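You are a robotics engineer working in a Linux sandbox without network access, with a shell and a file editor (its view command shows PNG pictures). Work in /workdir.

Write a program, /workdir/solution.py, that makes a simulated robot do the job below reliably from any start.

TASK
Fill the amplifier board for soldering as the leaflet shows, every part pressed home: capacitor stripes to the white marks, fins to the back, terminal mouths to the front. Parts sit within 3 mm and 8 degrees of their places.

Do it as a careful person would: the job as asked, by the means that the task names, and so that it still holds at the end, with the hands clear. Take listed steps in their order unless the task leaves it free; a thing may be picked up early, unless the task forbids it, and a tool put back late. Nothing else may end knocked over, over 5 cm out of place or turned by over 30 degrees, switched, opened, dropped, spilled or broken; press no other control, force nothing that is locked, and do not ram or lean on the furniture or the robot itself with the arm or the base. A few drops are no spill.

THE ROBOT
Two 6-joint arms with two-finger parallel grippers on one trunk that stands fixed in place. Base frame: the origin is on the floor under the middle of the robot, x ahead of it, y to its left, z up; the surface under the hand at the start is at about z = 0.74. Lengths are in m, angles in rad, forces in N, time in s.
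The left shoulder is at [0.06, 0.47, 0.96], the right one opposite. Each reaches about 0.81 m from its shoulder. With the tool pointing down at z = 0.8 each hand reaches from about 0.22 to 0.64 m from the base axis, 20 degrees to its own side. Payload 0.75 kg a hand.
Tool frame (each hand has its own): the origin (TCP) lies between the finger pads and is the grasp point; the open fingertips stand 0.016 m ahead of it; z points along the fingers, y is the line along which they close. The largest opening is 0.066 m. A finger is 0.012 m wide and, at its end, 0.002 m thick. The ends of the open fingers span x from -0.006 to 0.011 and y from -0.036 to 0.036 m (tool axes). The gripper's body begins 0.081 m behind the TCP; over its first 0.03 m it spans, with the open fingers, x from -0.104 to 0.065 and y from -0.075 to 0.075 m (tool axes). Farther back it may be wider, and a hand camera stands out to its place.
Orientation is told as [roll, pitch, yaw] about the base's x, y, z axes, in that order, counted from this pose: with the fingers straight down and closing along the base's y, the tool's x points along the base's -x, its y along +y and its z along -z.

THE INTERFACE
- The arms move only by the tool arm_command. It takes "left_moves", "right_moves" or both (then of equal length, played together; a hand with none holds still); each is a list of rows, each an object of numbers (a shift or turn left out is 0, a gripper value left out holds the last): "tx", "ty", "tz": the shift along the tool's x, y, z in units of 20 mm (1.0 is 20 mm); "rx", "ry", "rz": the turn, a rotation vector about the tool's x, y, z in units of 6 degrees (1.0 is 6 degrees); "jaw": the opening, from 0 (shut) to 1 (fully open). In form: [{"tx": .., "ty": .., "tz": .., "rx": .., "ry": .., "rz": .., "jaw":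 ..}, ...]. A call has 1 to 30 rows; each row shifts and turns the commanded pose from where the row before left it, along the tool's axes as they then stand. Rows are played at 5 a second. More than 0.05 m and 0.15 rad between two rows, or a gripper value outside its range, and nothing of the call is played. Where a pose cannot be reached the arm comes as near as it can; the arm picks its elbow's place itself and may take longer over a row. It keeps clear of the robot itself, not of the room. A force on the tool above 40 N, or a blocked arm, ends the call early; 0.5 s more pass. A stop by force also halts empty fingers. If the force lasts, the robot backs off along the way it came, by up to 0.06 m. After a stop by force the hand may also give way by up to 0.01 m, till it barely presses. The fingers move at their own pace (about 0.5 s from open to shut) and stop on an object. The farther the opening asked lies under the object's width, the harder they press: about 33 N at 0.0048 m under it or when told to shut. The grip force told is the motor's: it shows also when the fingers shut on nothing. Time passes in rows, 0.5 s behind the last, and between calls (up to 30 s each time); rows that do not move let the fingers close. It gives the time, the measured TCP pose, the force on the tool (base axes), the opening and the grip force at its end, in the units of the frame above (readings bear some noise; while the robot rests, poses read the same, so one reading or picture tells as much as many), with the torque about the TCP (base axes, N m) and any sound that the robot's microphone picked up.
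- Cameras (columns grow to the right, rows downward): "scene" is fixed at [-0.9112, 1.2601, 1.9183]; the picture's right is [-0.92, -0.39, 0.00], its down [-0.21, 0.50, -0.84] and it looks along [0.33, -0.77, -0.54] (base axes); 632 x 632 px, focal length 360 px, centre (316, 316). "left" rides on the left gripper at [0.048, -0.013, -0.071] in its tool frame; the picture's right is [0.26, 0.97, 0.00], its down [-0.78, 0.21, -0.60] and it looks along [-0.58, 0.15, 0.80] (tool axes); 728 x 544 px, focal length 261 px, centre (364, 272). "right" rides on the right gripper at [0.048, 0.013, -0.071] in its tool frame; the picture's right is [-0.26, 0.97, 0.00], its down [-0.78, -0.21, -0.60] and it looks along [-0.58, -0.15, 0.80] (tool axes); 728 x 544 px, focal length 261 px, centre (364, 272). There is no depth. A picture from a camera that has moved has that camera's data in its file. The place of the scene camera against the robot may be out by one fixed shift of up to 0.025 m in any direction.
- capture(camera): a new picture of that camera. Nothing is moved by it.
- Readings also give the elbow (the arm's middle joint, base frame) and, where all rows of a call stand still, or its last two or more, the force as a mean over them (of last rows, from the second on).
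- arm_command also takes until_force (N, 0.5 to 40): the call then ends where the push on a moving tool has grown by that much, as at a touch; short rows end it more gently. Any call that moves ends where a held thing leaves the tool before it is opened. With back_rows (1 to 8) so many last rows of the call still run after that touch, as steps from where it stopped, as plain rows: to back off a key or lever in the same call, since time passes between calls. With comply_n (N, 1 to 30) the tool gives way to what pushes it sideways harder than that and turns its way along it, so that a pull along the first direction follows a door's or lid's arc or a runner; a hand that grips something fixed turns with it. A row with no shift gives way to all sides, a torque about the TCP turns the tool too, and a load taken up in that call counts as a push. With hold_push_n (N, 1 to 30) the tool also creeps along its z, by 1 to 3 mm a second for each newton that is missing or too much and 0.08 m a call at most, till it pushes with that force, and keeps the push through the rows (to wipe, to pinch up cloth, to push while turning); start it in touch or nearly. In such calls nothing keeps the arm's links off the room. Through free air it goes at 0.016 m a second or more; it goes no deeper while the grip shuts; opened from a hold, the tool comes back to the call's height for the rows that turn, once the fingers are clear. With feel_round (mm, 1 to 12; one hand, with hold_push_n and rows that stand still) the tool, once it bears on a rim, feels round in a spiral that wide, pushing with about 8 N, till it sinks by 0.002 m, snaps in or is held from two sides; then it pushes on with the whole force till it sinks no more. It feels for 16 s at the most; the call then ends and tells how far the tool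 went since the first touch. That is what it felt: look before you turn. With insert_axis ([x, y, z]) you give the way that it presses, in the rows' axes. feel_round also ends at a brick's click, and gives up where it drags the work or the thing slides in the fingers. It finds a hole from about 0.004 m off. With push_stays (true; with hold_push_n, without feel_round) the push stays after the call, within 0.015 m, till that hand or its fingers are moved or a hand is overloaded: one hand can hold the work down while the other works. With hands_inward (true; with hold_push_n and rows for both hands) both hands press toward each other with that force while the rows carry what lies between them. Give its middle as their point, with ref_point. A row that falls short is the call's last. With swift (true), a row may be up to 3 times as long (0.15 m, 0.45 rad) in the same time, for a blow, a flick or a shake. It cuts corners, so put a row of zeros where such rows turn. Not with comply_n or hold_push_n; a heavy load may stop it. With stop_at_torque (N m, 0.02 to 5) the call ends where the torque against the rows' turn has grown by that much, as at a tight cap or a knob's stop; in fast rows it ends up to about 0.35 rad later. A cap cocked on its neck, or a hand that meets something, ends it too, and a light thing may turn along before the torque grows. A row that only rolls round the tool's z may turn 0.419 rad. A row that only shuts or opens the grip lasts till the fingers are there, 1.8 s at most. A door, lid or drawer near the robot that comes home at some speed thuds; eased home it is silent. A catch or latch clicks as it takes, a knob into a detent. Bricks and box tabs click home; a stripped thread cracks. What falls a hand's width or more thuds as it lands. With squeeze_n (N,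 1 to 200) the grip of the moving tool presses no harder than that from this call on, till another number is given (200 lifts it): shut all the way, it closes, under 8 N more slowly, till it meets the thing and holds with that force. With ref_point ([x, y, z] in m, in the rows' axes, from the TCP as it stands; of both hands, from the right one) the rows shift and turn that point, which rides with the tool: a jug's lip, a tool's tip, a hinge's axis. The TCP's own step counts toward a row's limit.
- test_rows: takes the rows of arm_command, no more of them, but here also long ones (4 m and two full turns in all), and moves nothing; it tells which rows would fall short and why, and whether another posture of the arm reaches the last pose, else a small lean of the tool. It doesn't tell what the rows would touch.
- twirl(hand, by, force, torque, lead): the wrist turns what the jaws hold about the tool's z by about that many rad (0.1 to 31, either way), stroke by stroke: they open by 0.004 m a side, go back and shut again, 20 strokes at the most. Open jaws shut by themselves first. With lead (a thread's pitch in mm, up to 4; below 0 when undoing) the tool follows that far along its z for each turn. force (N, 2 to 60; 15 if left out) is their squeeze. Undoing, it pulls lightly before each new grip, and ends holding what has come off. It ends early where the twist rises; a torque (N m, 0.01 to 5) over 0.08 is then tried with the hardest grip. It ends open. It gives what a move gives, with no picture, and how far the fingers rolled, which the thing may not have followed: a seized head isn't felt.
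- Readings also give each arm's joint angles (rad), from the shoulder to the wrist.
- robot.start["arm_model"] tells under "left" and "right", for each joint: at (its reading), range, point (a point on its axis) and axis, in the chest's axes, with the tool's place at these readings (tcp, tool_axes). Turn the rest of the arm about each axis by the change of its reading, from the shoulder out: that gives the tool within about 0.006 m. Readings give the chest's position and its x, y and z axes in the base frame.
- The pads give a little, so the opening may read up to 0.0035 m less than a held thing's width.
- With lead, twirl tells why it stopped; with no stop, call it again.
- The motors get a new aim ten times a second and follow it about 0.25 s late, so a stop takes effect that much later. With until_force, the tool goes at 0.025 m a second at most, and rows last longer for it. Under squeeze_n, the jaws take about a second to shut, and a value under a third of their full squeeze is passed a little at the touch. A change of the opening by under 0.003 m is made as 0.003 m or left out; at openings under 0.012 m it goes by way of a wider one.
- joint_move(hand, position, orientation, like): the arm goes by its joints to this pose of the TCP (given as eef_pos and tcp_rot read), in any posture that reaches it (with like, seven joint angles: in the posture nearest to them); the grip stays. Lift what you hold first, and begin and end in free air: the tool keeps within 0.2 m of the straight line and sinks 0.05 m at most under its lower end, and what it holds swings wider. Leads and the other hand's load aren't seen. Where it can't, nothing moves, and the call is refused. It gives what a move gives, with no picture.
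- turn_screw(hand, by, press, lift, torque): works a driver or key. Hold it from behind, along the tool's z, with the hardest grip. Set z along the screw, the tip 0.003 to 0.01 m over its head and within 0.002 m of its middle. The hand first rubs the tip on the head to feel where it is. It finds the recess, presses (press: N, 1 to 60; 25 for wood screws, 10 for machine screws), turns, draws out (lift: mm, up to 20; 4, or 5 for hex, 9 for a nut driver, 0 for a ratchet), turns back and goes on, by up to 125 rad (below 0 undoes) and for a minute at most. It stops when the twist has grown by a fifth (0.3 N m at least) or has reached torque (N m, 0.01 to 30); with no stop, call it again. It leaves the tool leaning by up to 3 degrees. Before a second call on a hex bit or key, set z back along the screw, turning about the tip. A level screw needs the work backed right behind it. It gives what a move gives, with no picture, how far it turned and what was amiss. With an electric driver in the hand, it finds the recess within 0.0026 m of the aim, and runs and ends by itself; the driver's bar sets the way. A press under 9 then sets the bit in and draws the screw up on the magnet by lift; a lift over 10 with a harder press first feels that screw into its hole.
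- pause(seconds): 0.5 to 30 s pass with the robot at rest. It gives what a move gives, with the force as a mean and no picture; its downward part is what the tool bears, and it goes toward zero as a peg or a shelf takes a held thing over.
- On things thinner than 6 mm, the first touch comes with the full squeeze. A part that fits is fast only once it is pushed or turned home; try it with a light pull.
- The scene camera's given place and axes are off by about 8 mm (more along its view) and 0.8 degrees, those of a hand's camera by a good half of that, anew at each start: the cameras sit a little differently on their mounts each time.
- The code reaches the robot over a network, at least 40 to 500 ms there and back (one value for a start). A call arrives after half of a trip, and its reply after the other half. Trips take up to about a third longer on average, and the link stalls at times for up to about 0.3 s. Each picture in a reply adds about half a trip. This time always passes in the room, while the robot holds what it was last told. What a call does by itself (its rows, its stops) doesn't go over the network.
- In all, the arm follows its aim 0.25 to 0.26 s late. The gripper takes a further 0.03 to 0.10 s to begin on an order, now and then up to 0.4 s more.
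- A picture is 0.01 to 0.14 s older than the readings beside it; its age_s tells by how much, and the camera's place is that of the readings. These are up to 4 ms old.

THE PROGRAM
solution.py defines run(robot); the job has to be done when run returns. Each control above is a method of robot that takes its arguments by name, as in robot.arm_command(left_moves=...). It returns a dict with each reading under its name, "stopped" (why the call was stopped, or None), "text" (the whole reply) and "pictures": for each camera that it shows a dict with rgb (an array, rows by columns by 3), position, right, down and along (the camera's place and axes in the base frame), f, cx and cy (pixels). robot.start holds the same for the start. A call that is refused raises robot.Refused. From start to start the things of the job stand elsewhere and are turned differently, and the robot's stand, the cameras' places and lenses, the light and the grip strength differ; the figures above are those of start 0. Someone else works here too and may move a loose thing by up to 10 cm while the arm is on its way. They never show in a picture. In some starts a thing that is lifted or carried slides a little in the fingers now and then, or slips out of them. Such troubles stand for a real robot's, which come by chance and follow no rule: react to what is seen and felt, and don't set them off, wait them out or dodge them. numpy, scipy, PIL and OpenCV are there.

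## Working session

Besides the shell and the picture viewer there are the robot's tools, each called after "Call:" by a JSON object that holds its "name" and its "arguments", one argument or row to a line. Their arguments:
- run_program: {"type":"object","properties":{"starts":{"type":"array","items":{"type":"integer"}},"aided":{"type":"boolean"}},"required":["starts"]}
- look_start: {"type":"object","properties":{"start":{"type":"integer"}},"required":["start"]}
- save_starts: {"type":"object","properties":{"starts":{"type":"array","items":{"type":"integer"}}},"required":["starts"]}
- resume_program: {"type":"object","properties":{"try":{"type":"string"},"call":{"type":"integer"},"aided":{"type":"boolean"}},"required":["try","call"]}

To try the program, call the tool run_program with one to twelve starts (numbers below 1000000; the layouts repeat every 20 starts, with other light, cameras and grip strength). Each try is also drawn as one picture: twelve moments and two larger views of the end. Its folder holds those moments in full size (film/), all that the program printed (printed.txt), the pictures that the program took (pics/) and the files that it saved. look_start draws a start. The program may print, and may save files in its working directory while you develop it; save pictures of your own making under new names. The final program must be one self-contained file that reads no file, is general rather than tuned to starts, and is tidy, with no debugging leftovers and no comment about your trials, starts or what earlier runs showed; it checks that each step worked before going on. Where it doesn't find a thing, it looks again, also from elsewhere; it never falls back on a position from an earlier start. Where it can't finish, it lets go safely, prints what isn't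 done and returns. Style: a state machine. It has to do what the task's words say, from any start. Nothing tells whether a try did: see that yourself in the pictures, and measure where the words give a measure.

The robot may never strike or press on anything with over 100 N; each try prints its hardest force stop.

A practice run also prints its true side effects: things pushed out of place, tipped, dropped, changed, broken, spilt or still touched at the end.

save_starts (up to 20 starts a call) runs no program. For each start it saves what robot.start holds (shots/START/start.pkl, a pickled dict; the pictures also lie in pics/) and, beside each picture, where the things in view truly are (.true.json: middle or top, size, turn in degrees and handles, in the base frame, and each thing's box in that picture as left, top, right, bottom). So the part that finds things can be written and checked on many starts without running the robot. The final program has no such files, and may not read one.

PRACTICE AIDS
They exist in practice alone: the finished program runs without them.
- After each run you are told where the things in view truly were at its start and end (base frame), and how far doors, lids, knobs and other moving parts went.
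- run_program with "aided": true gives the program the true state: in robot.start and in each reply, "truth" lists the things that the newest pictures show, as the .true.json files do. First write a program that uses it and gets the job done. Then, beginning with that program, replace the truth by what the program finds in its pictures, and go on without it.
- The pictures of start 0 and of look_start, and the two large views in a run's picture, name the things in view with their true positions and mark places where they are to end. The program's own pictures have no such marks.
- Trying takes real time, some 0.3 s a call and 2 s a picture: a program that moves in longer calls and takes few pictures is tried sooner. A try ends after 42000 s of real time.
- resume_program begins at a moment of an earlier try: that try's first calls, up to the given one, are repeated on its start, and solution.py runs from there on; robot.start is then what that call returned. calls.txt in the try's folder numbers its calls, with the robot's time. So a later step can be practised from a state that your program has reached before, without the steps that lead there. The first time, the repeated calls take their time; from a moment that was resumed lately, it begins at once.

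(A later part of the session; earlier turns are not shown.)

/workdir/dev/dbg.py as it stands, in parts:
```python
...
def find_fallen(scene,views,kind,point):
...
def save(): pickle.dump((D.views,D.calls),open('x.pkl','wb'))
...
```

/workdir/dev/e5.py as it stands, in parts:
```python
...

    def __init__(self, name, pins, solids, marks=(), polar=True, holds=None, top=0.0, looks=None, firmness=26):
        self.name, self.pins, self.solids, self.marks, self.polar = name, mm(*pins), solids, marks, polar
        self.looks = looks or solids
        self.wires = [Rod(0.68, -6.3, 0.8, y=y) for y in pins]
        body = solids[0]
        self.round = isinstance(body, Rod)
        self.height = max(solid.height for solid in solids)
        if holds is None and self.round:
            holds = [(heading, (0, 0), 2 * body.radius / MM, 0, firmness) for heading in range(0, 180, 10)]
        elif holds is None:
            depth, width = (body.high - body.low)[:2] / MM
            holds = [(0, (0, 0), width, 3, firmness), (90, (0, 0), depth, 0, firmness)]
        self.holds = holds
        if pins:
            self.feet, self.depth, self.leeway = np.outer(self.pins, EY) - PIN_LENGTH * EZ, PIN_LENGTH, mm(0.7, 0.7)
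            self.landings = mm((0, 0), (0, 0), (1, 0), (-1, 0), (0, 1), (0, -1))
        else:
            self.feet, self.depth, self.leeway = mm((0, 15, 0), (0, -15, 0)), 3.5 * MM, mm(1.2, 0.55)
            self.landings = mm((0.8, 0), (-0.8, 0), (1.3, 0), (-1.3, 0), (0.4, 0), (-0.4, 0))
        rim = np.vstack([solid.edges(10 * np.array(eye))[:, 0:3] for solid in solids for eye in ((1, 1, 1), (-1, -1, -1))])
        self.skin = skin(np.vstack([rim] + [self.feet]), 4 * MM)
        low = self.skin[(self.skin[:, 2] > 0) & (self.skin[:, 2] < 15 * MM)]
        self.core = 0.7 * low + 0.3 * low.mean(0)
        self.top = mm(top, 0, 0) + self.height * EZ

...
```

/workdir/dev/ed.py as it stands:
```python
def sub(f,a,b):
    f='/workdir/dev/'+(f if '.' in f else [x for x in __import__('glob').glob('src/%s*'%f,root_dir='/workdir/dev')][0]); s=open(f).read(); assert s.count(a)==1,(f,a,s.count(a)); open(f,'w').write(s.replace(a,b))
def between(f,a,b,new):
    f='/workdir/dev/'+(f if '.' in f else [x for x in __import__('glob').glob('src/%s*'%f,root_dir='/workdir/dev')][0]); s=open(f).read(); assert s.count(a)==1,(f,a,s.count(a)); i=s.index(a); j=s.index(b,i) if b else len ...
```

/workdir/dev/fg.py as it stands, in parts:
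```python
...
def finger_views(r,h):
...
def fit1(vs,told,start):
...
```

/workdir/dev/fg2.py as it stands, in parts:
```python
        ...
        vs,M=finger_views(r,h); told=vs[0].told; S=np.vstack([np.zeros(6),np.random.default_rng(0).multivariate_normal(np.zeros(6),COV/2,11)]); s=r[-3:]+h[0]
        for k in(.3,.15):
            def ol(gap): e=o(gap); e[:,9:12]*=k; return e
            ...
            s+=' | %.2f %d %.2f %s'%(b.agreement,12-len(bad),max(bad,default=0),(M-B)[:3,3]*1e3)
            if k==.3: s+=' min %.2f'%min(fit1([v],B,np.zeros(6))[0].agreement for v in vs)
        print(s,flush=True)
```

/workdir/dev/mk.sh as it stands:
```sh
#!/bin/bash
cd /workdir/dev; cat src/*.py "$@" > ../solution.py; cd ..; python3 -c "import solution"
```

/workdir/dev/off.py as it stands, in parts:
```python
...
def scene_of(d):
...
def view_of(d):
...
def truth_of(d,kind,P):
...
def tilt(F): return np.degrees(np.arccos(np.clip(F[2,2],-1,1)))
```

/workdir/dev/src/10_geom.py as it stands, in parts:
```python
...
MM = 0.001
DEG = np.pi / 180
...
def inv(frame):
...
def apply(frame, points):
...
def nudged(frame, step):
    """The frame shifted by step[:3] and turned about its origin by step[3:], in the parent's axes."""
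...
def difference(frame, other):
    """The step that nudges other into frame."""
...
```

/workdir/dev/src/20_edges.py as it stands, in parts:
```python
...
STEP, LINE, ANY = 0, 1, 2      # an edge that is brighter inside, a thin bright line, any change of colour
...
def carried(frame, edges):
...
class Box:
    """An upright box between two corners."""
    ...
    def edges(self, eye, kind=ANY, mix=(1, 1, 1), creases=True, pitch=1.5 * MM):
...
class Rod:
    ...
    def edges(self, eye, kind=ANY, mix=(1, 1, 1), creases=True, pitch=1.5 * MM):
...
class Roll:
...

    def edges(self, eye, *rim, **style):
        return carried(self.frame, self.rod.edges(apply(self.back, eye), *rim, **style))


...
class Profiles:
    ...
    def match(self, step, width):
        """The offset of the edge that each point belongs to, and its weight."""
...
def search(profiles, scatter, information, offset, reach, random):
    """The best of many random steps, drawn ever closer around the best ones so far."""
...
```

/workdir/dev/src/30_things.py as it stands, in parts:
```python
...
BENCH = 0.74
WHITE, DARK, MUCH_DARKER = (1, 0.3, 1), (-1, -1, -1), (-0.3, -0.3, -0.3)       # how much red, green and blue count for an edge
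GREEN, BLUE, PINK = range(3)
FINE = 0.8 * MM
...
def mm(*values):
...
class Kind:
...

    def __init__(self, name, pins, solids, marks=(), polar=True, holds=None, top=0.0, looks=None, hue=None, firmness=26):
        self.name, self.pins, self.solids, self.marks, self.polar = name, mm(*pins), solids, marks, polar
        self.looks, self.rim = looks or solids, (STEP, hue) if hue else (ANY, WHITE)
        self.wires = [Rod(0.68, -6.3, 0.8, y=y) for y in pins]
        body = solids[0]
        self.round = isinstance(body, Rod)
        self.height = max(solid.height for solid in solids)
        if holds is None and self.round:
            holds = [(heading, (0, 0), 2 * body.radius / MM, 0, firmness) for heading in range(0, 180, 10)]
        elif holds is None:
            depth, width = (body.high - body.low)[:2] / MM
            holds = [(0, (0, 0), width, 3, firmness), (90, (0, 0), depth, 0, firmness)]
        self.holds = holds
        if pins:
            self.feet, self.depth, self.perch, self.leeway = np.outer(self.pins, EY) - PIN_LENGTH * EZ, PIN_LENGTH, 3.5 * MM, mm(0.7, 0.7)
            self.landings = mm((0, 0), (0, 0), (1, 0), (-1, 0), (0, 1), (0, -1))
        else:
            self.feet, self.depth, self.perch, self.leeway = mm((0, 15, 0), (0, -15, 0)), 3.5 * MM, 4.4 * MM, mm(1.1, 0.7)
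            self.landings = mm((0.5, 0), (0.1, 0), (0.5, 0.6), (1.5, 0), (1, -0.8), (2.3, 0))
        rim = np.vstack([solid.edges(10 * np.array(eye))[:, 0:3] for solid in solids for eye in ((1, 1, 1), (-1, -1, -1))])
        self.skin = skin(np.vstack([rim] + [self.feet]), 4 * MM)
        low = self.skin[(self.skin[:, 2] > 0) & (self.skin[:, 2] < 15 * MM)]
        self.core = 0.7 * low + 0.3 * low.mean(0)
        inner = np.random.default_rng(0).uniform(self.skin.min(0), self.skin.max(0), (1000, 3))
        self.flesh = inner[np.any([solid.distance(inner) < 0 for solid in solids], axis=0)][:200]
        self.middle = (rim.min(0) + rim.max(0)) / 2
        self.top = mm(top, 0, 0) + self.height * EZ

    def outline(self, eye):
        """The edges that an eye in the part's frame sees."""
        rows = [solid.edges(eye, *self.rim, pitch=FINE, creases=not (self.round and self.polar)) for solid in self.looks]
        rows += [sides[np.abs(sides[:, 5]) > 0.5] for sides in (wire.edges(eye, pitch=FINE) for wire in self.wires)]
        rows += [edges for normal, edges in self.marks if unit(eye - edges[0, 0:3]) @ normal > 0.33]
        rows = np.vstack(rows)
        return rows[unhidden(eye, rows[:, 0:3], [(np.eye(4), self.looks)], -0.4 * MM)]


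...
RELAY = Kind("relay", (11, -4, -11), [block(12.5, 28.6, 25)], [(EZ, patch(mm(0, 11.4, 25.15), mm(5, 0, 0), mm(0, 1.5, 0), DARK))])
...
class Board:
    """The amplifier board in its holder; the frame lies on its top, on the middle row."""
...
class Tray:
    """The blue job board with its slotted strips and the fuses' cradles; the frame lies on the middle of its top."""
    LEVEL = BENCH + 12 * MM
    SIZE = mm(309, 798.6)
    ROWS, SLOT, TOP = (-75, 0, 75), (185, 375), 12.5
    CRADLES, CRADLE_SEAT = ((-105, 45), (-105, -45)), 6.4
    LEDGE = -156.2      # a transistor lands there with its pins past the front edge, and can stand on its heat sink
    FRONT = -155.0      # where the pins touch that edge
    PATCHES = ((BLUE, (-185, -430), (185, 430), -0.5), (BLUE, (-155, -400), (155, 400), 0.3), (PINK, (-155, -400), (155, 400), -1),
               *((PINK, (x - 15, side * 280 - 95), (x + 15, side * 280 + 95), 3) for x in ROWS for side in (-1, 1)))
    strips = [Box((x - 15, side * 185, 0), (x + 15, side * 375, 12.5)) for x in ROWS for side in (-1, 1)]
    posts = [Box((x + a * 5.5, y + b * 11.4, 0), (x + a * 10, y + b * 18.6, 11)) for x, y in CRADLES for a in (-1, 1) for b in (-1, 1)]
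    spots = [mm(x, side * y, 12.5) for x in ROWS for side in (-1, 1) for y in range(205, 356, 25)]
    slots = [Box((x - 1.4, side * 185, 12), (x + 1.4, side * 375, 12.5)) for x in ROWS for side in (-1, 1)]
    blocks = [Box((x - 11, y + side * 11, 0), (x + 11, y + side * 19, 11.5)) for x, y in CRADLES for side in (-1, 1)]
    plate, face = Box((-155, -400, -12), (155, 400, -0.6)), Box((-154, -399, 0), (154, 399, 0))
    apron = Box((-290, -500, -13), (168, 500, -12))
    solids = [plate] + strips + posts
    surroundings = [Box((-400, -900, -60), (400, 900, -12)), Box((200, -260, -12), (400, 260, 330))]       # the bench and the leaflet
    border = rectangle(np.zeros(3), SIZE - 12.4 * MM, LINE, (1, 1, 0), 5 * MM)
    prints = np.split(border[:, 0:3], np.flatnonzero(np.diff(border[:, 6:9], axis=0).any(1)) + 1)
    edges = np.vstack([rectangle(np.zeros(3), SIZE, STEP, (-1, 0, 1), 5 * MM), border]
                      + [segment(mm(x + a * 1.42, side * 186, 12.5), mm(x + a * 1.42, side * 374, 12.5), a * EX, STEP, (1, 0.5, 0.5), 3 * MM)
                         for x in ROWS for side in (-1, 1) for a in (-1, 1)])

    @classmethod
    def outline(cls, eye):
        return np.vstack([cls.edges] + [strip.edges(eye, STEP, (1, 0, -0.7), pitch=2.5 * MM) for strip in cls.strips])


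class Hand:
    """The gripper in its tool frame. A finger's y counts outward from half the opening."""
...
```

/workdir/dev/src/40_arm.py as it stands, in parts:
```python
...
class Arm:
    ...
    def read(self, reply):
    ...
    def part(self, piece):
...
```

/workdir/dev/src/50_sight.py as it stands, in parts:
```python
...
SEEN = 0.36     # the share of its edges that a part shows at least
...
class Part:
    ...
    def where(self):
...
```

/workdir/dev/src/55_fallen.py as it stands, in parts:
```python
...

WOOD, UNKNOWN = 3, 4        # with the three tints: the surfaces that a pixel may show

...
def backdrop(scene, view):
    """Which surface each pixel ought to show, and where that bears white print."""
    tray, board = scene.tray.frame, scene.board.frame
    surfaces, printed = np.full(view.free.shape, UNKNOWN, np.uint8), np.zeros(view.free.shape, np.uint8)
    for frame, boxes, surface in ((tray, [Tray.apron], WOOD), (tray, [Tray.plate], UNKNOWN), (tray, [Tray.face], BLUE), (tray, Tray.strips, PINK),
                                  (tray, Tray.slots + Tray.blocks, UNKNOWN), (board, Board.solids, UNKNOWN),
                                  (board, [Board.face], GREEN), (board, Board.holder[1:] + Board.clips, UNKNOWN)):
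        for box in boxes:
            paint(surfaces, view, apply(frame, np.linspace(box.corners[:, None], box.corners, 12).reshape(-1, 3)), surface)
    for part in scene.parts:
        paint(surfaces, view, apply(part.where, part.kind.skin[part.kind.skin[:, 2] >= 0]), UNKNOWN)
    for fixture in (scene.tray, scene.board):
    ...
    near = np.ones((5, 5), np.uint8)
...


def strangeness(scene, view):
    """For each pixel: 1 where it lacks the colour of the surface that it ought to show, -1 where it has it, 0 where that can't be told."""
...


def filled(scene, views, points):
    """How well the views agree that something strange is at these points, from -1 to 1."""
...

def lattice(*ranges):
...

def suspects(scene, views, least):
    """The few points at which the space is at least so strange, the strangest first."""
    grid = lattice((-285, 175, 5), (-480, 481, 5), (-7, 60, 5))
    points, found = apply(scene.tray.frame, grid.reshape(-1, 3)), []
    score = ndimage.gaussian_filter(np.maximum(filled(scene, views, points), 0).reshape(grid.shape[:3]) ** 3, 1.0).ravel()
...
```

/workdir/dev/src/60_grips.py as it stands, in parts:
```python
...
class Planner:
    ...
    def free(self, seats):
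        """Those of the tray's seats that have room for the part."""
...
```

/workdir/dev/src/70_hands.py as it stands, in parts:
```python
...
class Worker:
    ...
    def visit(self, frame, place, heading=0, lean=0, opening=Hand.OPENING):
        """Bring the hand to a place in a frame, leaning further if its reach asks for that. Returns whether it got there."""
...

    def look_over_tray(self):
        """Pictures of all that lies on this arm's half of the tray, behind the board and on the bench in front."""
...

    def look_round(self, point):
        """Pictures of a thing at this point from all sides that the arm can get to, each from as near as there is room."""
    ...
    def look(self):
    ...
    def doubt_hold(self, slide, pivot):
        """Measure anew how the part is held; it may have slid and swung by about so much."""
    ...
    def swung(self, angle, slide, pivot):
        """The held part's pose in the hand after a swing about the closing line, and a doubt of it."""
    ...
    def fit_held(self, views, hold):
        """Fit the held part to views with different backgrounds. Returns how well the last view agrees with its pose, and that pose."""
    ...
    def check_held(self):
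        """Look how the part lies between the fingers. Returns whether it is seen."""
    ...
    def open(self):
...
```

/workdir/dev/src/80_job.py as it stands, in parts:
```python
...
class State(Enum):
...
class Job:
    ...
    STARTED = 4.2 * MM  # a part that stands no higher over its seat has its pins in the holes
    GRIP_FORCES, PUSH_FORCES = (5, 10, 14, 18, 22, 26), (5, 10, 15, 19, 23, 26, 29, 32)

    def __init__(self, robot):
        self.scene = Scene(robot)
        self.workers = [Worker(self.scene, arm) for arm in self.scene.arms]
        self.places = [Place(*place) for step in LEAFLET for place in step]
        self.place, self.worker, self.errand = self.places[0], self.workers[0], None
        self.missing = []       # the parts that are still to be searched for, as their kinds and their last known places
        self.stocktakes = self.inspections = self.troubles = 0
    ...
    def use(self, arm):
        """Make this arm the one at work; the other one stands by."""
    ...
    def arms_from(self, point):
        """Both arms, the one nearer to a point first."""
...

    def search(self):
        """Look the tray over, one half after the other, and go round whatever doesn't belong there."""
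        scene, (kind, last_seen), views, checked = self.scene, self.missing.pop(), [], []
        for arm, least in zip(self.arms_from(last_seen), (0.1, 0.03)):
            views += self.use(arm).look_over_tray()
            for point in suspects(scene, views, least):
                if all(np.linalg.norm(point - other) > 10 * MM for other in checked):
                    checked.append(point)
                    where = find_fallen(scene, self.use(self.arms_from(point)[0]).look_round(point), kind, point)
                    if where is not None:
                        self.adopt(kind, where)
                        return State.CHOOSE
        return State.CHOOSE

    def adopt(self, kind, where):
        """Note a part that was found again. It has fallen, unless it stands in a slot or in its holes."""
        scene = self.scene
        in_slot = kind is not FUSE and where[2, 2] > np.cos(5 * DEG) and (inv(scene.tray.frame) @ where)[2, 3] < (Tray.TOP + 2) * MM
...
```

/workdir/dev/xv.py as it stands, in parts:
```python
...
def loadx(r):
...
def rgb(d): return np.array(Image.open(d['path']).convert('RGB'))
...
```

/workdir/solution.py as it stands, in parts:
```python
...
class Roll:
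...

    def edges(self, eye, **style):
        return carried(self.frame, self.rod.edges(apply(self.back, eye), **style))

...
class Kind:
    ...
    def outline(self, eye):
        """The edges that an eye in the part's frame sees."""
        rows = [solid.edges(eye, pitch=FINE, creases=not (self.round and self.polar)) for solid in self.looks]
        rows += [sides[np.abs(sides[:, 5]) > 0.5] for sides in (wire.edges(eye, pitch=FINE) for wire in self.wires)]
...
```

View /tmp/m.png

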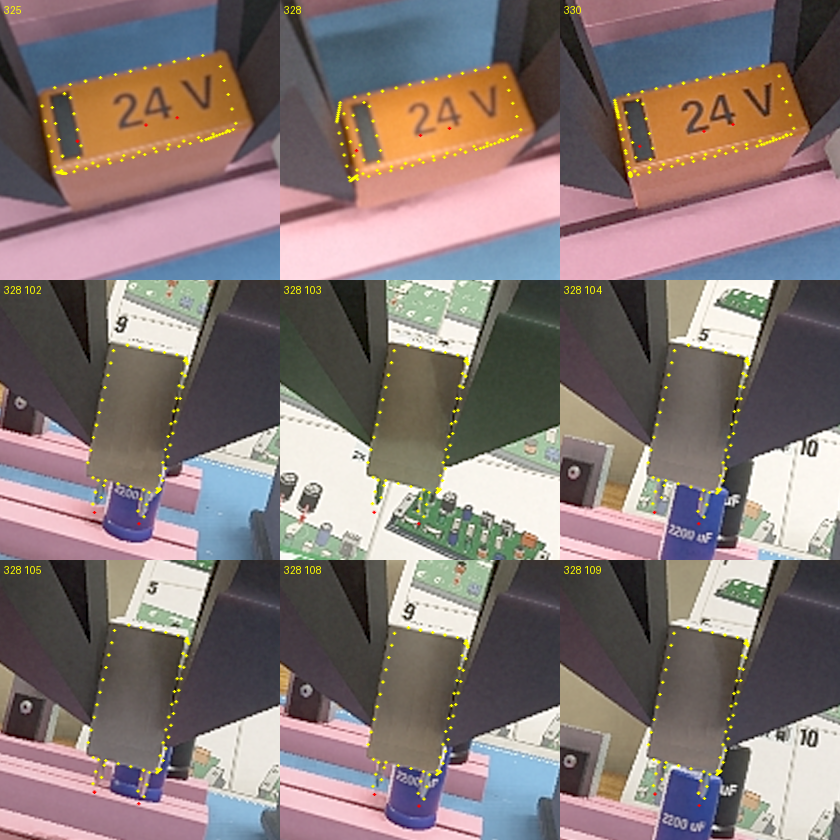

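```bash
cd /workdir/dev && f(){ sed 's/  */ /g; s/fit \([0-9./]\{0,29\}\)[0-9./]* /\1 /' | cut -c1-170; }; grep -A7 -B1 " v101 " ../runs/032_start328/log.txt | f; grep -A12 -B9 " v160 " ../runs/032_start332/log.txt | f
```

```text
resistor [ 0. 28.] [-74.9 209.9] left hd -0 ln 45 h 13 -> board call 576 t 1196
 appro v101 0.61/0.73 mv 0.9 0.68 [ 0.6 -0.1 0.1] [-0.1 -0.5 -2.3] gap 29.6 ([0.49, 0.21], -90.0, 0, 0.758)
 grasp v102 0.63/0.74 mv 0.2 0.52/0.53/0.60/0.59/0.54/0.56 [0.2 0.3 0.6] [ 0.7 15.6 -0.5] gap 12.9 ([0.489, 0.208], -91.0, 1, 0.804)
 carry v103 0.76/0.80 mv 0.5 0.66/0.69 [-0. 0. 0.] [-0.5 0.2 0. ] gap 12.9 ([0.568, 0.03], -88.0, 15, 0.821)
 TROUBLE CARRY the resistor is held so that the hand has no room at its seat call 594
 RECOVER -> CARRY 596 home 9
 carry v104 0.68/0.59 mv 0.6 0.62/0.60 [ 0. -0.1 -0. ] [ 0.3 -0.4 0.4] gap 12.9 ([0.485, 0.206], -89.0, 15, 0.798)
 set_d v105 0.60/0.53 mv 0.4 0.65/0.70 [-0. -0. 0.] [ 0.1 -0.1 0.1] gap 12.9 ([0.486, 0.205], -88.0, 14, 0.777)
 land [-0.3 -0.1 4.5] calls 13 1.1/1.3/0.3
 land [-0.7 0.6 5. ] calls 30 1.6/2.6/1.2/2.0/1.1/2.6/0.9
 inse 5:0.3,0.5,5.0(13) 10:0.8,0.7,4.9(19)
 press v155 0.62/0.82 mv 0.2 0.25/0.26/0.27/0.27/0.31/0.31 [0. 0. 0.] [0. 0. 0.] gap 15.2 ([0.574, -0.001], -75.0, 3, 0.791)
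 inser v156 0.73/0.84 mv 0.3 0.28/0.28/0.20/0.23/0.28/0.29 [0. 0. 0.] [0. 0. 0.] gap 15.2 ([0.572, -0.001], -75.0, 2, 0.805)
 TROUBLE INSERT the resistor isn't seen between the fingers call 775
 RECOVER -> CARRY 777 home 8
 carry v157 0.65/0.79 mv 0.4 0.31/0.33/0.40/0.39/0.32/0.31 [0. 0. 0.] [0. 0. 0.] gap 15.2 ([0.56, 0.26], -74.0, 3, 0.794)
 set_d v158 0.60/0.76 mv 0.1 0.28/0.29/0.28/0.28/0.31/0.31 [0. 0. 0.] [0. 0. 0.] gap 15.2 ([0.559, 0.256], -74.0, 3, 0.775)
 set_d v159 0.64/0.79 mv 0.2 0.25/0.27/0.26/0.26/0.24/0.25 [0. 0. 0.] [0. 0. 0.] gap 15.2 ([0.561, 0.255], -74.0, 3, 0.79)
 set_d v160 0.61/0.75 mv 0.2 0.29/0.29/0.36/0.37/0.32/0.33 [-11.5 0. 4.4] [ -2.3 -19.5 -1.3] gap 15.2 ([0.561, 0.256], -74.0, 3, 0.774)
 land [-0.3 0.7 4.7] calls 5 0.8
 sink [ 1.3 -0.5 3.8]
 set_d v161 0.53/0.82 mv 0.5 0.40/0.40/0.34/0.38/0.23/0.22 [10.6 0.3 -3.8] [-27.1 26.7 -45.8] gap 8.8 ([0.558, 0.26], -38.0, 23, 0.783)
 set_d v162 0.36/0.81 mv 1.5 0.37/0.35/0.49/0.48/0.67/0.67 [ 0.6 -0.2 -3.4] [ 0.9 -8. -0.4] gap 8.8 ([0.564, 0.258], -90.0, 8, 0.785)
 set_d v163 0.37/0.81 mv 0.3 0.70/0.75 [ 0. -0.1 -0.1] [ 0.3 -0.1 0. ] gap 8.8 ([0.566, 0.253], -90.0, 1, 0.78)
 land [0.4 1.1 4. ] calls 16 1.4/0.8/1.6/1.1
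 sink [ 0.8 -0.2 0. ]
 relea v164 0.50/0.82 mv 0.7 0.65 [ 0.8 -0.1 -0.2] [-0.7 -0.6 -0.3] gap 17.8 ([0.566, 0.255], -89.0, 0, 0.758)
resistor [ 0. -3.] [ 0.8 254.9] left hd -36 ln 33 h 13 -> board call 820 t 1829
 appro v165 0.85/0.80 mv 0.2 0.74 [0.2 0.1 0.1] [ 0.3 -0.5 0.9] gap 32.8 ([0.566, 0.255], -89.0, 0, 0.758)
 grasp v166 0.68/0.82 mv 0.5 0.71/0.71 [-0.2 -0.1 -0. ] [ 0.4 -1. 0.4] gap 15.6 ([0.565, 0.253], -90.0, 1, 0.804)
 carry v167 0.83/0.89 mv 0.5 0.69/0.69 [-0. 0.1 0.2] [-0. 0.2 -0.1] gap 15.6 ([0.575, 0.0], -89.0, 2, 0.822)
```

```bash
cd /workdir/dev && cat > t1.py <<'EOF'
from off import *
n=0
for f in sorted(glob.glob('/workdir/runs/032*/log.txt')+glob.glob('/workdir/runs/029*/log.txt')):
    r=f.split('/')[3]; V,_=loadx(r); fresh=False
    import re
    for l in open(f):
        if re.match('[a-z]',l): fresh='FALLEN' not in l and not l.startswith('fuse'); head=l
        if l.startswith('     land'): fresh=False
        m=re.match(r'   (grasp|carry|inser|set_d) v(\d+) .* fit (\S+) \[(.*?)\] \[(.*?)\]',l)
        if m and fresh:
            n+=1; d=V[int(m[2])]; p=scene_of(d).held
            if not p: continue
            t=truth_of(d,p.kind,p.where[:3,3]); a,b=np.array(m[4].split(),float),np.array(m[5].split(),float); e=abs(tilt(p.where)-t['tilt']) if t else 0
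            if abs(b).max()>4 or abs(a).max()>2.2 or e>4.5: print(r[:3],r[-3:],m[2],m[1],p.kind.name[:4],re.search(r'ln \S+',head)[0],m[3][:10],a.tolist(),b[1],'est %.0f'%tilt(p.where),'true',t and t['tilt'])
print(n)
EOF
./py t1.py | cut -c1-110
```

```text
029 309 39 inser term ln 18 0.60/0.63 [0.5, -0.0, 0.2] 4.8 est 5 true 2
029 310 96 carry resi ln 42 0.67/0.54/ [2.2, 0.6, -3.5] 13.2 est 13 true 2
029 310 97 carry resi ln 42 0.52/0.40/ [-2.4, -0.6, 3.9] -13.2 est 13 true 11
029 311 77 grasp resi ln 54 0.60/0.62/ [-1.3, 0.1, 1.7] -4.5 est 6 true 0
029 311 78 carry resi ln 54 0.51/0.45/ [2.4, -0.3, -2.5] 4.4 est 5 true 6
029 311 79 inser resi ln 54 0.52/0.46/ [-1.5, 0.3, 3.1] 10.8 est 11 true 1
029 311 80 inser resi ln 54 0.63/0.75 [0.3, -0.0, -0.6] 1.4 est 2 true 9
029 312 144 grasp medi ln 51 0.61/0.62/ [-2.4, -0.4, 2.2] -6.2 est 4 true 8
029 312 146 inser medi ln 51 0.51/0.47/ [-0.5, -0.0, -0.6] -6.1 est 7 true 4
029 312 171 grasp tran ln 42 0.65/0.66/ [-1.0, 0.3, 1.6] -6.1 est 6 true 5
029 313 50 grasp rela ln 9 0.68/0.67/ [2.2, 0.8, -4.5] -0.6 est 1 true 1
029 313 51 carry rela ln 9 0.61/0.71 [-2.7, -2.0, 7.4] 2.9 est 3 true 2
029 313 78 carry resi ln 51 0.52/0.52/ [1.5, -0.1, -0.3] 18.3 est 18 true 4
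029 313 79 inser resi ln 51 0.71/0.84 [-0.4, 0.1, 0.5] -1.3 est 2 true 14
029 314 43 carry term ln 15 0.44/0.26/ [1.2, -0.2, 2.7] 6.0 est 6 true 3
029 315 44 inser term ln 15 0.55/0.51/ [1.7, 0.5, -0.9] 6.4 est 6 true 1
029 315 54 carry rela ln -9 0.68/0.71 [-2.4, 0.1, 1.6] -2.7 est 2 true 2
029 315 122 grasp tran ln 9 0.62/0.62/ [-0.7, 0.1, 0.7] -5.2 est 4 true 3
029 316 139 carry big  ln -6 0.43/0.14/ [-0.1, -0.0, 2.9] -1.4 est 1 true 2
029 316 149 carry big  ln 27 0.46/0.28/ [2.5, -0.0, 4.6] -0.1 est 0 true 1
029 317 148 grasp rela ln 36 0.59/0.59 [-0.9, 0.0, 0.7] -4.8 est 5 true 1
029 317 149 carry rela ln 36 0.36/0.19/ [1.9, -0.1, 2.8] -0.8 est 2 true 3
029 317 175 inser resi ln 33 0.45/0.37/ [1.3, -0.5, -3.3] -2.3 est 2 true 4
029 317 176 inser resi ln 33 0.53/0.52/ [-1.1, 0.4, 3.1] 2.5 est 3 true 5
029 318 113 grasp medi ln 51 0.58/0.56/ [-2.6, -0.6, 2.9] -9.7 est 8 true 7
029 318 118 grasp medi ln 51 0.60/0.60 [-0.8, -0.5, 1.4] -4.9 est 3 true 4
029 319 108 grasp coil ln 18 0.43/0.43/ [-2.4, 0.2, 1.1] -9.5 est 7 true 8
032 323 43 carry term ln 15 0.56/0.60 [0.5, -0.0, 0.3] 4.1 est 5 true 2
032 323 83 inser resi ln 54 0.47/0.46/ [1.2, -0.2, -0.7] 7.1 est 7 true 3
032 323 112 grasp medi ln 51 0.64/0.65/ [-0.0, -0.4, -0.4] -1.0 est 1 true 1
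032 325 54 grasp rela ln -9 0.80/0.80/ [2.3, 0.1, -0.6] 0.1 est 1 true 0
032 325 85 inser resi ln 57 0.52/0.55 [-0.0, 0.1, 0.1] 0.5 est 0 true 5
032 326 43 carry term ln 15 0.51/0.51/ [-0.0, -0.4, 2.1] 6.7 est 7 true 4
032 327 57 set_d rela ln -9 0.59/0.46/ [-0.3, 0.2, 3.5] 5.1 est 5 true 1
032 327 58 set_d rela ln -9 0.58/0.70 [3.5, -0.2, -4.7] 0.5 est 1 true 6
032 327 114 grasp medi ln 51 0.61/0.62/ [-1.3, -0.3, 1.4] -5.3 est 3 true 6
032 328 53 inser term ln 15 0.47/0.44/ [1.3, 0.3, -0.6] 5.8 est 6 true 1
032 328 54 inser term ln 15 0.49/0.45/ [-1.4, -0.2, 0.8] -6.4 est 6 true 4
032 328 102 grasp resi ln 45 0.52/0.53/ [0.2, 0.3, 0.6] 15.6 est 15 true 1
032 328 103 carry resi ln 45 0.66/0.69 [-0.0, 0.0, 0.0] 0.2 est 1 true 15
032 328 104 carry resi ln 45 0.62/0.60 [0.0, -0.1, -0.0] -0.4 est 0 true 15
032 328 105 set_d resi ln 45 0.65/0.70 [-0.0, -0.0, 0.0] -0.1 est 0 true 14
032 328 108 grasp resi ln 45 0.57/0.54/ [0.4, 0.3, 0.5] 16.8 est 15 true 1
032 328 109 carry resi ln 45 0.68/0.67 [-0.1, -0.0, 0.1] -1.3 est 1 true 16
032 328 110 set_d resi ln 45 0.68/0.70 [-0.1, 0.0, 0.1] -0.1 est 0 true 14
032 328 127 inser resi ln 30 0.60/0.50/ [1.3, 0.9, -4.4] -4.4 est 5 true 1
032 328 128 inser resi ln 30 0.56/0.59 [-1.6, -0.9, 5.6] 5.8 est 5 true 6
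032 331 80 carry resi ln 51 0.64/0.70 [-1.1, 0.5, 2.0] -4.4 est 4 true 1
032 332 69 carry rela ln -6 0.48/0.48/ [2.3, 0.0, 1.4] 8.5 est 9 true 2
032 332 70 set_d rela ln -6 0.71/0.66 [-0.0, -0.1, 0.0] 0.0 est 0 true 7
1578
```

```bash
cd /workdir/dev && cat > t1.py <<'EOF'
from off import *
import re
rows=[]
for f in sorted(glob.glob('/workdir/runs/032*/log.txt')+glob.glob('/workdir/runs/029*/log.txt')):
    r=f.split('/')[3]; V,_=loadx(r); fresh=False
    for l in open(f):
        if re.match('[a-z]',l): fresh='FALLEN' not in l and not l.startswith('fuse'); head=l
        if l.startswith('     land'): fresh=False
        m=re.match(r'   (grasp|carry|inser|set_d) v(\d+) .* fit (\S+) \[(.*?)\] \[(.*?)\]',l)
        if m and fresh:
            F=np.array(m[3].split('/'),float)
            if len(F)>2 and F[3::2].max()>F[1]+.085:
                d=V[int(m[2])]; p=scene_of(d).held; t=truth_of(d,p.kind,p.where[:3,3]); a,b=np.array(m[4].split(),float),np.array(m[5].split(),float)
                old=d['tool']@nudged(inv(d['tool'])@p.where,-np.r_[a*MM,b*DEG])
                rows.append((F[3::2].max()-F[1],'%s %s %s %.2f>%.2f d%.1f a%.0f err %.0f>%.0f'%(r[-3:],m[1][:3],p.kind.name[:4],F[1],F[3::2].max(),np.linalg.norm(a),b[1],abs(tilt(old)-t['tilt']),abs(tilt(p.where)-t['tilt']))))
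print(' | '.join(x[1] for x in sorted(rows)))
EOF
./py t1.py
```

```text
308 gra big  0.63>0.72 d0.8 a-1 err 0>1 | 313 gra rela 0.67>0.76 d5.1 a-1 err 0>0 | 317 ins resi 0.52>0.61 d3.3 a2 err 4>2 | 323 gra rect 0.51>0.60 d0.7 a2 err 0>0 | 324 car term 0.48>0.57 d1.3 a-0 err 1>0 | 327 ins medi 0.55>0.64 d0.1 a-0 err 2>2 | 329 gra resi 0.53>0.62 d0.7 a1 err 0>0 | 316 car tran 0.43>0.52 d0.1 a0 err 0>0 | 308 car resi 0.54>0.64 d1.8 a1 err 0>0 | 309 gra rect 0.60>0.70 d0.8 a3 err 1>2 | 313 car resi 0.52>0.62 d1.5 a18 err 4>14 | 313 gra tran 0.51>0.61 d1.2 a-4 err 0>2 | 328 gra resi 0.53>0.63 d0.7 a16 err 0>14 | 331 gra big  0.54>0.64 d0.4 a1 err 0>1 | 332 gra big  0.61>0.71 d1.5 a-0 err 1>0 | 311 car resi 0.45>0.55 d3.5 a4 err 5>1 | 325 car term 0.44>0.54 d1.8 a-1 err 1>0 | 329 car term 0.44>0.54 d1.9 a-1 err 1>0 | 332 car resi 0.46>0.56 d1.6 a2 err 1>0 | 323 ins resi 0.46>0.57 d1.4 a7 err 3>4 | 311 car rela 0.53>0.64 d1.3 a-0 err 0>0 | 312 ins medi 0.47>0.58 d0.8 a-6 err 3>3 | 318 gra medi 0.56>0.67 d3.9 a-10 err 5>1 | 310 car resi 0.54>0.66 d4.2 a13 err 1>11 | 332 car term 0.43>0.55 d1.2 a-0 err 1>1 | 316 car term 0.45>0.58 d2.2 a-1 err 1>0 | 326 car term 0.46>0.59 d2.1 a-3 err 0>3 | 328 ins term 0.44>0.57 d1.5 a6 err 1>5 | 328 ins term 0.45>0.58 d1.6 a-6 err 4>2 | 309 ins medi 0.52>0.65 d1.8 a-2 err 3>2 | 326 car term 0.51>0.64 d2.1 a7 err 4>3 | 328 gra resi 0.54>0.67 d0.7 a17 err 1>14 | 308 car term 0.46>0.60 d2.4 a-1 err 1>1 | 331 car resi 0.47>0.61 d1.5 a2 err 1>0 | 309 car term 0.38>0.53 d2.2 a-2 err 0>0 | 315 car term 0.50>0.65 d1.8 a-1 err 0>1 | 328 car term 0.39>0.54 d1.6 a1 err 1>0 | 329 car resi 0.50>0.65 d1.1 a2 err 0>1 | 311 ins resi 0.46>0.62 d3.5 a11 err 1>10 | 328 set rela 0.53>0.70 d1.0 a-1 err 2>0 | 315 ins term 0.51>0.68 d2.0 a6 err 1>5 | 317 car term 0.39>0.56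 d2.5 a-2 err 0>0 | 316 car resi 0.53>0.71 d1.6 a-2 err 1>1 | 318 ins medi 0.51>0.69 d0.4 a-4 err 0>3 | 328 ins resi 0.50>0.70 d4.7 a-4 err 0>4 | 309 gra medi 0.48>0.69 d0.7 a3 err 1>2 | 310 car resi 0.40>0.63 d4.6 a-13 err 11>2 | 319 car rect 0.30>0.53 d2.5 a0 err 0>0 | 328 car tran 0.33>0.56 d1.8 a1 err 2>1 | 319 car resi 0.32>0.59 d1.7 a1 err 3>2 | 317 ins resi 0.37>0.64 d3.6 a-2 err 3>2 | 332 car rela 0.48>0.77 d2.7 a8 err 1>7 | 331 car tran 0.34>0.64 d2.0 a1 err 3>2 | 319 gra coil 0.43>0.74 d2.6 a-10 err 6>1 | 327 set rela 0.46>0.80 d3.5 a5 err 1>4 | 331 car tran 0.28>0.66 d2.3 a0 err 0>1 | 314 car term 0.26>0.65 d3.0 a6 err 3>3 | 316 car big  0.28>0.67 d5.2 a-0 err 0>1 | 311 car resi 0.26>0.70 d1.5 a-0 err 0>1 | 331 car medi 0.17>0.63 d1.7 a-0 err 1>1 | 317 car rela 0.19>0.78 d3.4 a-1 err 2>1 | 316 car big  0.14>0.79 d2.9 a-1 err 1>1
```

```bash
cd /workdir/dev && cat > /tmp/e.py <<'EOF'
from ed import *
between('70',"        if agreement < 0.55 or self.strained:","        self.strained = False\n        if agreement > SEEN",'''        if agreement < 0.55 or self.strained:        # it may have slid, but it hardly swings in free air
            cost_of_swing = 0 if self.strained or part.fallen else (0.025 if self.views else 0.005) / DEG
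            best, expected = agreement + 0.09, frame
            for angle, pivot in np.array([(0, 1.5), (0, 5), (-9, 5), (9, 5), (-18, 5), (18, 5)]) * DEG:
                hold = self.swung(angle, 3 * MM, pivot)
                better, slid = self.fit_held([view], hold)
                merit = better - cost_of_swing * np.linalg.norm(difference(slid, expected)[3:])
                if merit > best:
                    best, agreement, frame, self.hold, self.views = merit, better, slid, hold, []
''')
EOF
./py /tmp/e.py; cat > t1.py <<'EOF'
from off import *
import re
old={}; exec(open('old/v30/70_hands.py').read(),globals(),old); OldW=old['Worker']
class A:
    frame=property(lambda s:s.tool)
E={}
for f in sorted(glob.glob('/workdir/runs/032*/log.txt')):
    r=f.split('/')[3]; V,_=loadx(r); fresh=False; seqs=[]
    for l in open(f):
        if re.match('[a-z]',l): fresh='FALLEN' not in l and re.match('relay|resis|termi|medi',l); seqs.append([])
        if l.startswith('     land'): fresh=False
        m=re.match(r'   (grasp|carry|inser|set_d) v(\d+) .* fit (\S+) \[(.*?)\] \[(.*?)\]',l)
        if m and fresh: seqs[-1].append((int(m[2]),np.r_[np.array(m[4].split(),float)*MM,np.array(m[5].split(),float)*DEG]))
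    for q in filter(None,seqs):
        for name,W,rim in(('old',OldW,(ANY,WHITE)),('new',Worker,(ANY,WHITE)),('hue',Worker,(STEP,(.8,.1,-1)))):
            RELAY.rim=rim; arm=A(); rel=None
            for i,dl in q:
                d=V[i]; sc=scene_of(d); p=sc.held; arm.tool,arm.mount,arm.gap=d['tool'],d['mount'],d['gap']
                if name=='hue' and p.kind is not RELAY: break
                first=rel is None
                if first: rel=nudged(inv(d['tool'])@p.where,-dl); w=W(sc,arm)
                p.holder,p.relative,w.scene=arm,rel,sc
                if first: w.doubt_hold(.8*MM,2*DEG)
                w.look=lambda:view_of(d); w.check_held(); rel=p.relative
            else:
                t=truth_of(d,p.kind,p.where[:3,3]); E.setdefault((p.kind.name,name),[]).append(abs(tilt(p.where)-t['tilt']))
for k,e in E.items(): print(k,len(e),'mean %.2f'%np.mean(e),np.sort(e)[-7:].round(1))
EOF
time ./py t1.py
```

```text
('terminal block', 'old') 24 mean 1.13 [1.7 1.8 1.9 1.9 2.1 2.4 2.6]
('terminal block', 'new') 24 mean 0.95 [1.4 1.7 1.7 1.8 1.9 1.9 1.9]
('relay', 'old') 25 mean 1.54 [2.5 2.5 2.7 2.7 3.2 3.5 5.2]
('relay', 'new') 25 mean 1.31 [2.5 2.5 2.5 2.5 2.7 2.7 3.2]
('relay', 'hue') 25 mean 1.19 [2.4 2.4 2.4 2.6 2.6 2.6 3.3]
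('resistor', 'old') 51 mean 1.65 [ 3.3  3.5  3.7  4.7  8.3  8.4 13.8]
('resistor', 'new') 51 mean 1.16 [1.9 2.1 2.9 3.3 3.5 3.7 4.7]
('medium capacitor', 'old') 24 mean 0.83 [1.2 1.3 1.3 1.4 1.6 1.7 1.9]
('medium capacitor', 'new') 24 mean 0.83 [1.2 1.3 1.3 1.4 1.6 1.7 1.9]
real	1m5.755s
user	1m5.475s
sys	0m0.268s
```

```bash
cd /workdir/dev && cat > /tmp/e.py <<'EOF'
from ed import *
sub('30',"top=0.0, looks=None, hue=None, firmness=26):","top=0.0, looks=None, firmness=26):")
sub('30',"        self.looks, self.rim = looks or solids, (STEP, hue) if hue else (ANY, WHITE)\n","        self.looks = looks or solids\n")
sub('30',"solid.edges(eye, *self.rim, pitch=FINE, creases","solid.edges(eye, pitch=FINE, creases")
sub('20',"""    def edges(self, eye, *rim, **style):
        return carried(self.frame, self.rod.edges(apply(self.back, eye), *rim, **style))""","""    def edges(self, eye, **style):
        return carried(self.frame, self.rod.edges(apply(self.back, eye), **style))""")
sub('30',"(-0.3, -0.3, -0.3)","(-0.17, -0.17, -0.17)")
EOF
./py /tmp/e.py; sed 's/for k in(.3,.15)/for k in(1,)/; s/if k==.3/if 1/' fg2.py > fg3.py; ./py fg3.py '032*' | sed 's/  */ /g; s/\(\.[0-9][0-9]\)[0-9]*/\1/g'
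```

```text
323l | 0.68 12 0.00 [0.1 0.1 0.9] min 0.60
323r | 0.65 11 0.54 [ 0. -0.1 0.8] min 0.61
324l | 0.76 10 0.53 [0.1 0.3 1.2] min 0.63
324r | 0.66 11 0.43 [-0.3 0. 1.1] min 0.61
325l | 0.61 11 0.36 [0.2 0.3 0.9] min 0.47
325r | 0.68 11 0.23 [0.3 0.1 1.1] min 0.63
326l | 0.71 12 0.00 [-0.1 0.3 0.9] min 0.60
326r | 0.69 12 0.00 [ 0. -0.1 1.1] min 0.60
327l | 0.76 11 0.49 [-0. 0.1 0.9] min 0.59
327r | 0.72 11 0.36 [-0.1 -0.2 1.3] min 0.64
328l | 0.81 12 0.00 [-0.2 0.2 1.4] min 0.65
328r | 0.66 8 0.58 [0.1 0. 1.2] min 0.45
329l | 0.79 12 0.00 [0. 0.1 1.1] min 0.60
329r | 0.74 12 0.00 [ 0.1 -0.2 1.4] min 0.63
330l | 0.78 12 0.00 [ 0.1 -0.1 0.9] min 0.60
330r | 0.75 12 0.00 [-0.1 0.1 1.3] min 0.66
331l | 0.63 9 0.38 [ 0.1 -0. 1.2] min 0.57
331r | 0.74 9 0.65 [-0.2 -0.1 1.2] min 0.67
332l | 0.78 11 0.45 [0. 0.1 1.3] min 0.60
332r | 0.63 10 0.54 [ 0.1 -0.1 1.3] min 0.57
333l | 0.81 12 0.00 [-0.5 0.1 1.2] min 0.64
333r | 0.72 10 0.64 [-0.2 -0.1 1.1] min 0.60
334l | 0.70 12 0.00 [-0.2 -0. 1.2] min 0.54
334r | 0.75 9 0.61 [ 0.2 -0. 1.4] min 0.66
```

```bash
cd /workdir/dev && cat > fg4.py <<'EOF'
from fg import *
o=Hand.outline
for r in('032_start323','032_start325','032_start328','032_start331'):
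    for h in('left','right'):
        vs,M=finger_views(r,h); s=r[-3:]+h[0]
        for k in(1,3.4):
            def ol(gap): e=o(gap); e[:,9:12]*=k; return e
            Hand.outline=ol
            for v in(vs[:1],vs): s+=' %s'%np.round((M-fit1(v,M,np.zeros(6))[1])[:3,3]*1e3,1).tolist()
        print(s)
EOF
./py fg4.py
```

```text
323l [0.1, 0.1, 0.9] [0.1, 0.0, 0.8] [0.1, 0.1, 0.9] [0.1, 0.0, 0.8]
323r [0.0, -0.2, 0.8] [0.0, -0.2, 0.7] [0.0, -0.2, 0.8] [0.0, -0.2, 0.7]
325l [0.2, 0.3, 0.9] [0.2, 0.3, 0.7] [0.2, 0.3, 0.9] [0.2, 0.3, 0.7]
325r [0.3, 0.1, 1.1] [0.3, 0.2, 1.1] [0.3, 0.1, 1.1] [0.3, 0.2, 1.1]
328l [-0.2, 0.2, 1.4] [-0.1, 0.2, 1.3] [-0.2, 0.2, 1.4] [-0.1, 0.2, 1.3]
328r [0.1, 0.0, 1.2] [0.2, -0.1, 1.2] [0.1, 0.0, 1.3] [0.2, -0.1, 1.2]
331l [0.1, -0.0, 1.2] [0.1, -0.1, 1.2] [0.1, -0.0, 1.2] [0.1, -0.1, 1.2]
331r [-0.2, -0.1, 1.2] [-0.2, -0.0, 1.2] [-0.2, -0.1, 1.2] [-0.2, -0.0, 1.2]
```

```bash
cd /workdir/dev && cat > t.py <<'EOF'
from off import *
ims=[]
for r in('032_start323','032_start330'):
    V,_=loadx(r); S=[d for d in V if d['tag']=='SURVEY']
    for h in('left','right'): ims.append(cv2.resize(rgb([d for d in S if d['hand']==h][-1])[::-1,::-1],None,fx=.7,fy=.7,interpolation=cv2.INTER_AREA))
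Image.fromarray(np.vstack([np.hstack(ims[:2]),np.hstack(ims[2:])])).save('/tmp/m.png')
EOF
./py t.py
```

```text
(no output)
```

View /tmp/m.png

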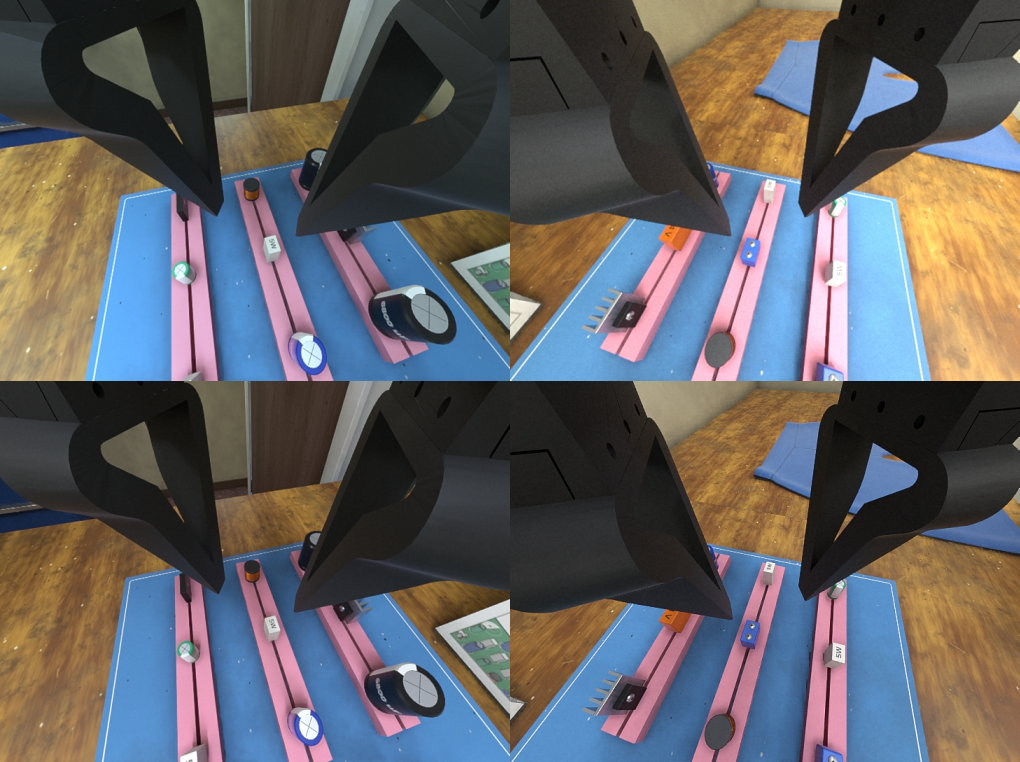

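```bash
cd /workdir/dev && cat hook_drop.py; cp -r src old/v31; cat > /tmp/e.py <<'EOF'
from ed import *
sub('55',"WOOD, UNKNOWN = 3, 4        # with the three tints: the surfaces that a pixel may show","WOOD, OUTSKIRTS, UNKNOWN = 3, 4, 5      # with the three tints: the surfaces that a pixel may show")
between('55',"    for frame, boxes, surface in ((tray, [Tray.apron], WOOD)","        for box in boxes:","""    for frame, boxes, surface in ((tray, Tray.outskirts, OUTSKIRTS), (tray, [Tray.apron], WOOD), (tray, [Tray.plate], UNKNOWN),
                                  (tray, [Tray.face], BLUE), (tray, Tray.strips, PINK), (tray, Tray.slots + Tray.blocks, UNKNOWN),
                                  (board, Board.solids, UNKNOWN), (board, [Board.face], GREEN), (board, Board.holder[1:] + Board.clips, UNKNOWN)):
""")
between('55',"def strangeness(","def filled(",'''def shades(rgb):
    """A picture's two hues and its lightness."""
    return np.log(rgb.astype(np.float32) + 8) @ np.array([(1, -0.5, 1 / 3), (0, 1, 1 / 3), (-1, -0.5, 1 / 3)], np.float32)


def strangeness(scene, view):
    """For each pixel: 1 where it lacks the colour of the surface that it ought to show, -1 where it has it, 0 where that can't be told.

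    Other things lie on the outskirts of the bench, so there a pixel ought to look like most of those around it.
    """
    (surfaces, printed), result = backdrop(scene, view), np.zeros(view.free.shape, np.float32)
    picture = shades(cv2.GaussianBlur(view.rgb, (3, 3), 0))
    for surface, tolerance, gloss in ((GREEN, 0.25, 0.45), (BLUE, 0.2, 0.05), (PINK, 0.15, 0.35), (WOOD, 0.3, 0.3), (OUTSKIRTS, 0.3, 0.3)):
        pixels = surfaces == surface
        if pixels.sum() > 300:
            seen = picture[pixels]
            usual = shades(cv2.medianBlur(view.rgb.astype(np.uint8), 151))[pixels] if surface == OUTSKIRTS else np.median(seen, axis=0)[None]
            hue, usual, light = seen[:, :2], usual[:, :2], seen[:, 2] - usual[:, 2]
            share = np.clip((hue * usual).sum(1) / ((usual ** 2).sum(1) + 1e-6), 1 - gloss * (light > -0.2), 1 + gloss)
            away = np.hypot(np.linalg.norm(hue - share[:, None] * usual, axis=1), 0.12 * light)
            result[pixels] = np.clip(3 * (away / tolerance - 1), -1, ~(printed[pixels] & (light > 0.25)))
    return result


''')
sub('55','''def suspects(scene, views, least):
    """The few points at which the space is at least so strange, the strangest first."""
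    grid = lattice((-285, 175, 5), (-480, 481, 5), (-7, 60, 5))
''','''def suspects(scene, views, ground, least):
    """The few points over a stretch of ground at which the space is at least so strange, the strangest first."""
    grid = lattice(*((low + 5, high, 5) for low, high in zip(ground.low[:2] / MM, ground.high[:2] / MM)), (-7, 60, 5))
''')
sub('30',"    apron = Box((-290, -500, -13), (168, 500, -12))\n","""    apron = Box((-290, -500, -13), (168, 500, -12))       # the bare bench round it
    outskirts = [Box((-290, side * 330, -13), (260, side * 780, -12)) for side in (1, -1)]      # and the bench beyond, left and right
""")
between('70',"    def look_over_tray(self):","    def look_round",'''    def look_over(self, lookouts):
        """Pictures from these places on this arm's side."""
        side, tray = self.arm.side, self.scene.tray
        return [self.look() for x, y, z, heading, lean in lookouts if self.visit(tray.frame, mm(x, side * y, z), side * heading, lean)]

''')
between('80',"    def search(self):","    def adopt(",'''    def search(self):
        """Look the tray over, one half after the other, then the bench beside it, and go round whatever doesn't belong there."""
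        scene, (kind, last_seen), views, checked = self.scene, self.missing.pop(), [], []
        near, far = self.arms_from(last_seen)
        for arm, lookouts, ground, least in ((near, self.OVER_TRAY, Tray.apron, 0.1), (far, self.OVER_TRAY, Tray.apron, 0.03),
                                             (near, self.OVER_BENCH, Tray.outskirts[scene.arms.index(near)], 0.03)):
            views += self.use(arm).look_over(lookouts)
            for point in suspects(scene, views, ground, least):
                if all(np.linalg.norm(point - other) > 10 * MM for other in checked):
                    checked.append(point)
                    where = find_fallen(scene, self.use(self.arms_from(point)[0]).look_round(point), kind, point)
                    if where is not None:
                        self.adopt(kind, where)
                        return State.CHOOSE
        return State.CHOOSE

''')
sub('80',"""(5, 10, 15, 19, 23, 26, 29, 32)
""","""(5, 10, 15, 19, 23, 26, 29, 32)
    # Where the left hand looks from in a search, as x, y and z on the tray, heading and lean; the right hand mirrors them.
    OVER_TRAY = ((-230, 320, 130, 0, 0), (-120, 340, 130, 10, 0), (-10, 340, 130, 10, 10), (60, 260, 130, -10, 25),
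                 (-50, 230, 130, -20, 0), (-150, 190, 130, 0, 0), (-230, 120, 130, -10, 0), (-140, 70, 130, -10, 0),
                 (-30, 110, 160, -20, 10), (20, 20, 160, -30, 25), (70, 190, 140, -75, 15))
    OVER_BENCH = ((150, 400, 130, 0, 30), (150, 520, 130, 0, 30), (130, 660, 130, 15, 30), (20, 540, 130, 10, 10),
                  (0, 680, 130, 20, 10), (-110, 540, 130, 10, 0), (-130, 680, 130, 30, 0), (-230, 520, 130, 10, 0))
""")
EOF
./py /tmp/e.py; ./mk.sh dbg.py
```

```text
CUT=3200; D.rng=None; D.drops=[]
@wrap(Job,'carry')
def _(f,s):
    if D.rng is None: D.rng=np.random.default_rng(int(abs(s.scene.robot.start['left_eef_pos'][0]*1e4+s.scene.robot.start['right_eef_pos'][1]*1e7))+int(s.scene.robot.start['pictures']['left']['rgb'].sum()))
    w=s.worker; arm=w.arm; part=w.held
    if len(D.drops)>=5 or s.place in D.drops or s.errand.fixture is not s.scene.board or D.rng.random()>0.25: return f(s)
    play=arm.play; D.drops.append(s.place)
    def cut(aims,opening=None,still=0):
        k=int(min(len(aims)-1,D.rng.integers(0,5)))
        if k: play(aims[:k])
        play(aims[k:k+2],arm.gap+8*MM,still=3); say('  DROP',part.kind.name,'row',k,'of',len(aims),'at',apply(inv(s.scene.tray.frame)@arm.tool,Hand.PAD)*1e3)
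        return True
    arm.play=cut
    try: w.travel(raised(s.errand.goal@inv(part.relative),s.hover()))
    finally: del arm.play
    w.rise(0.02); arm.play([],0,still=2); s.check_grip()
@wrap(Job,'choose')
def _(f,s):
    return State.FINISH if len(D.drops)>=5 and D.drops[-1] not in s.open_places() else f(s)
```

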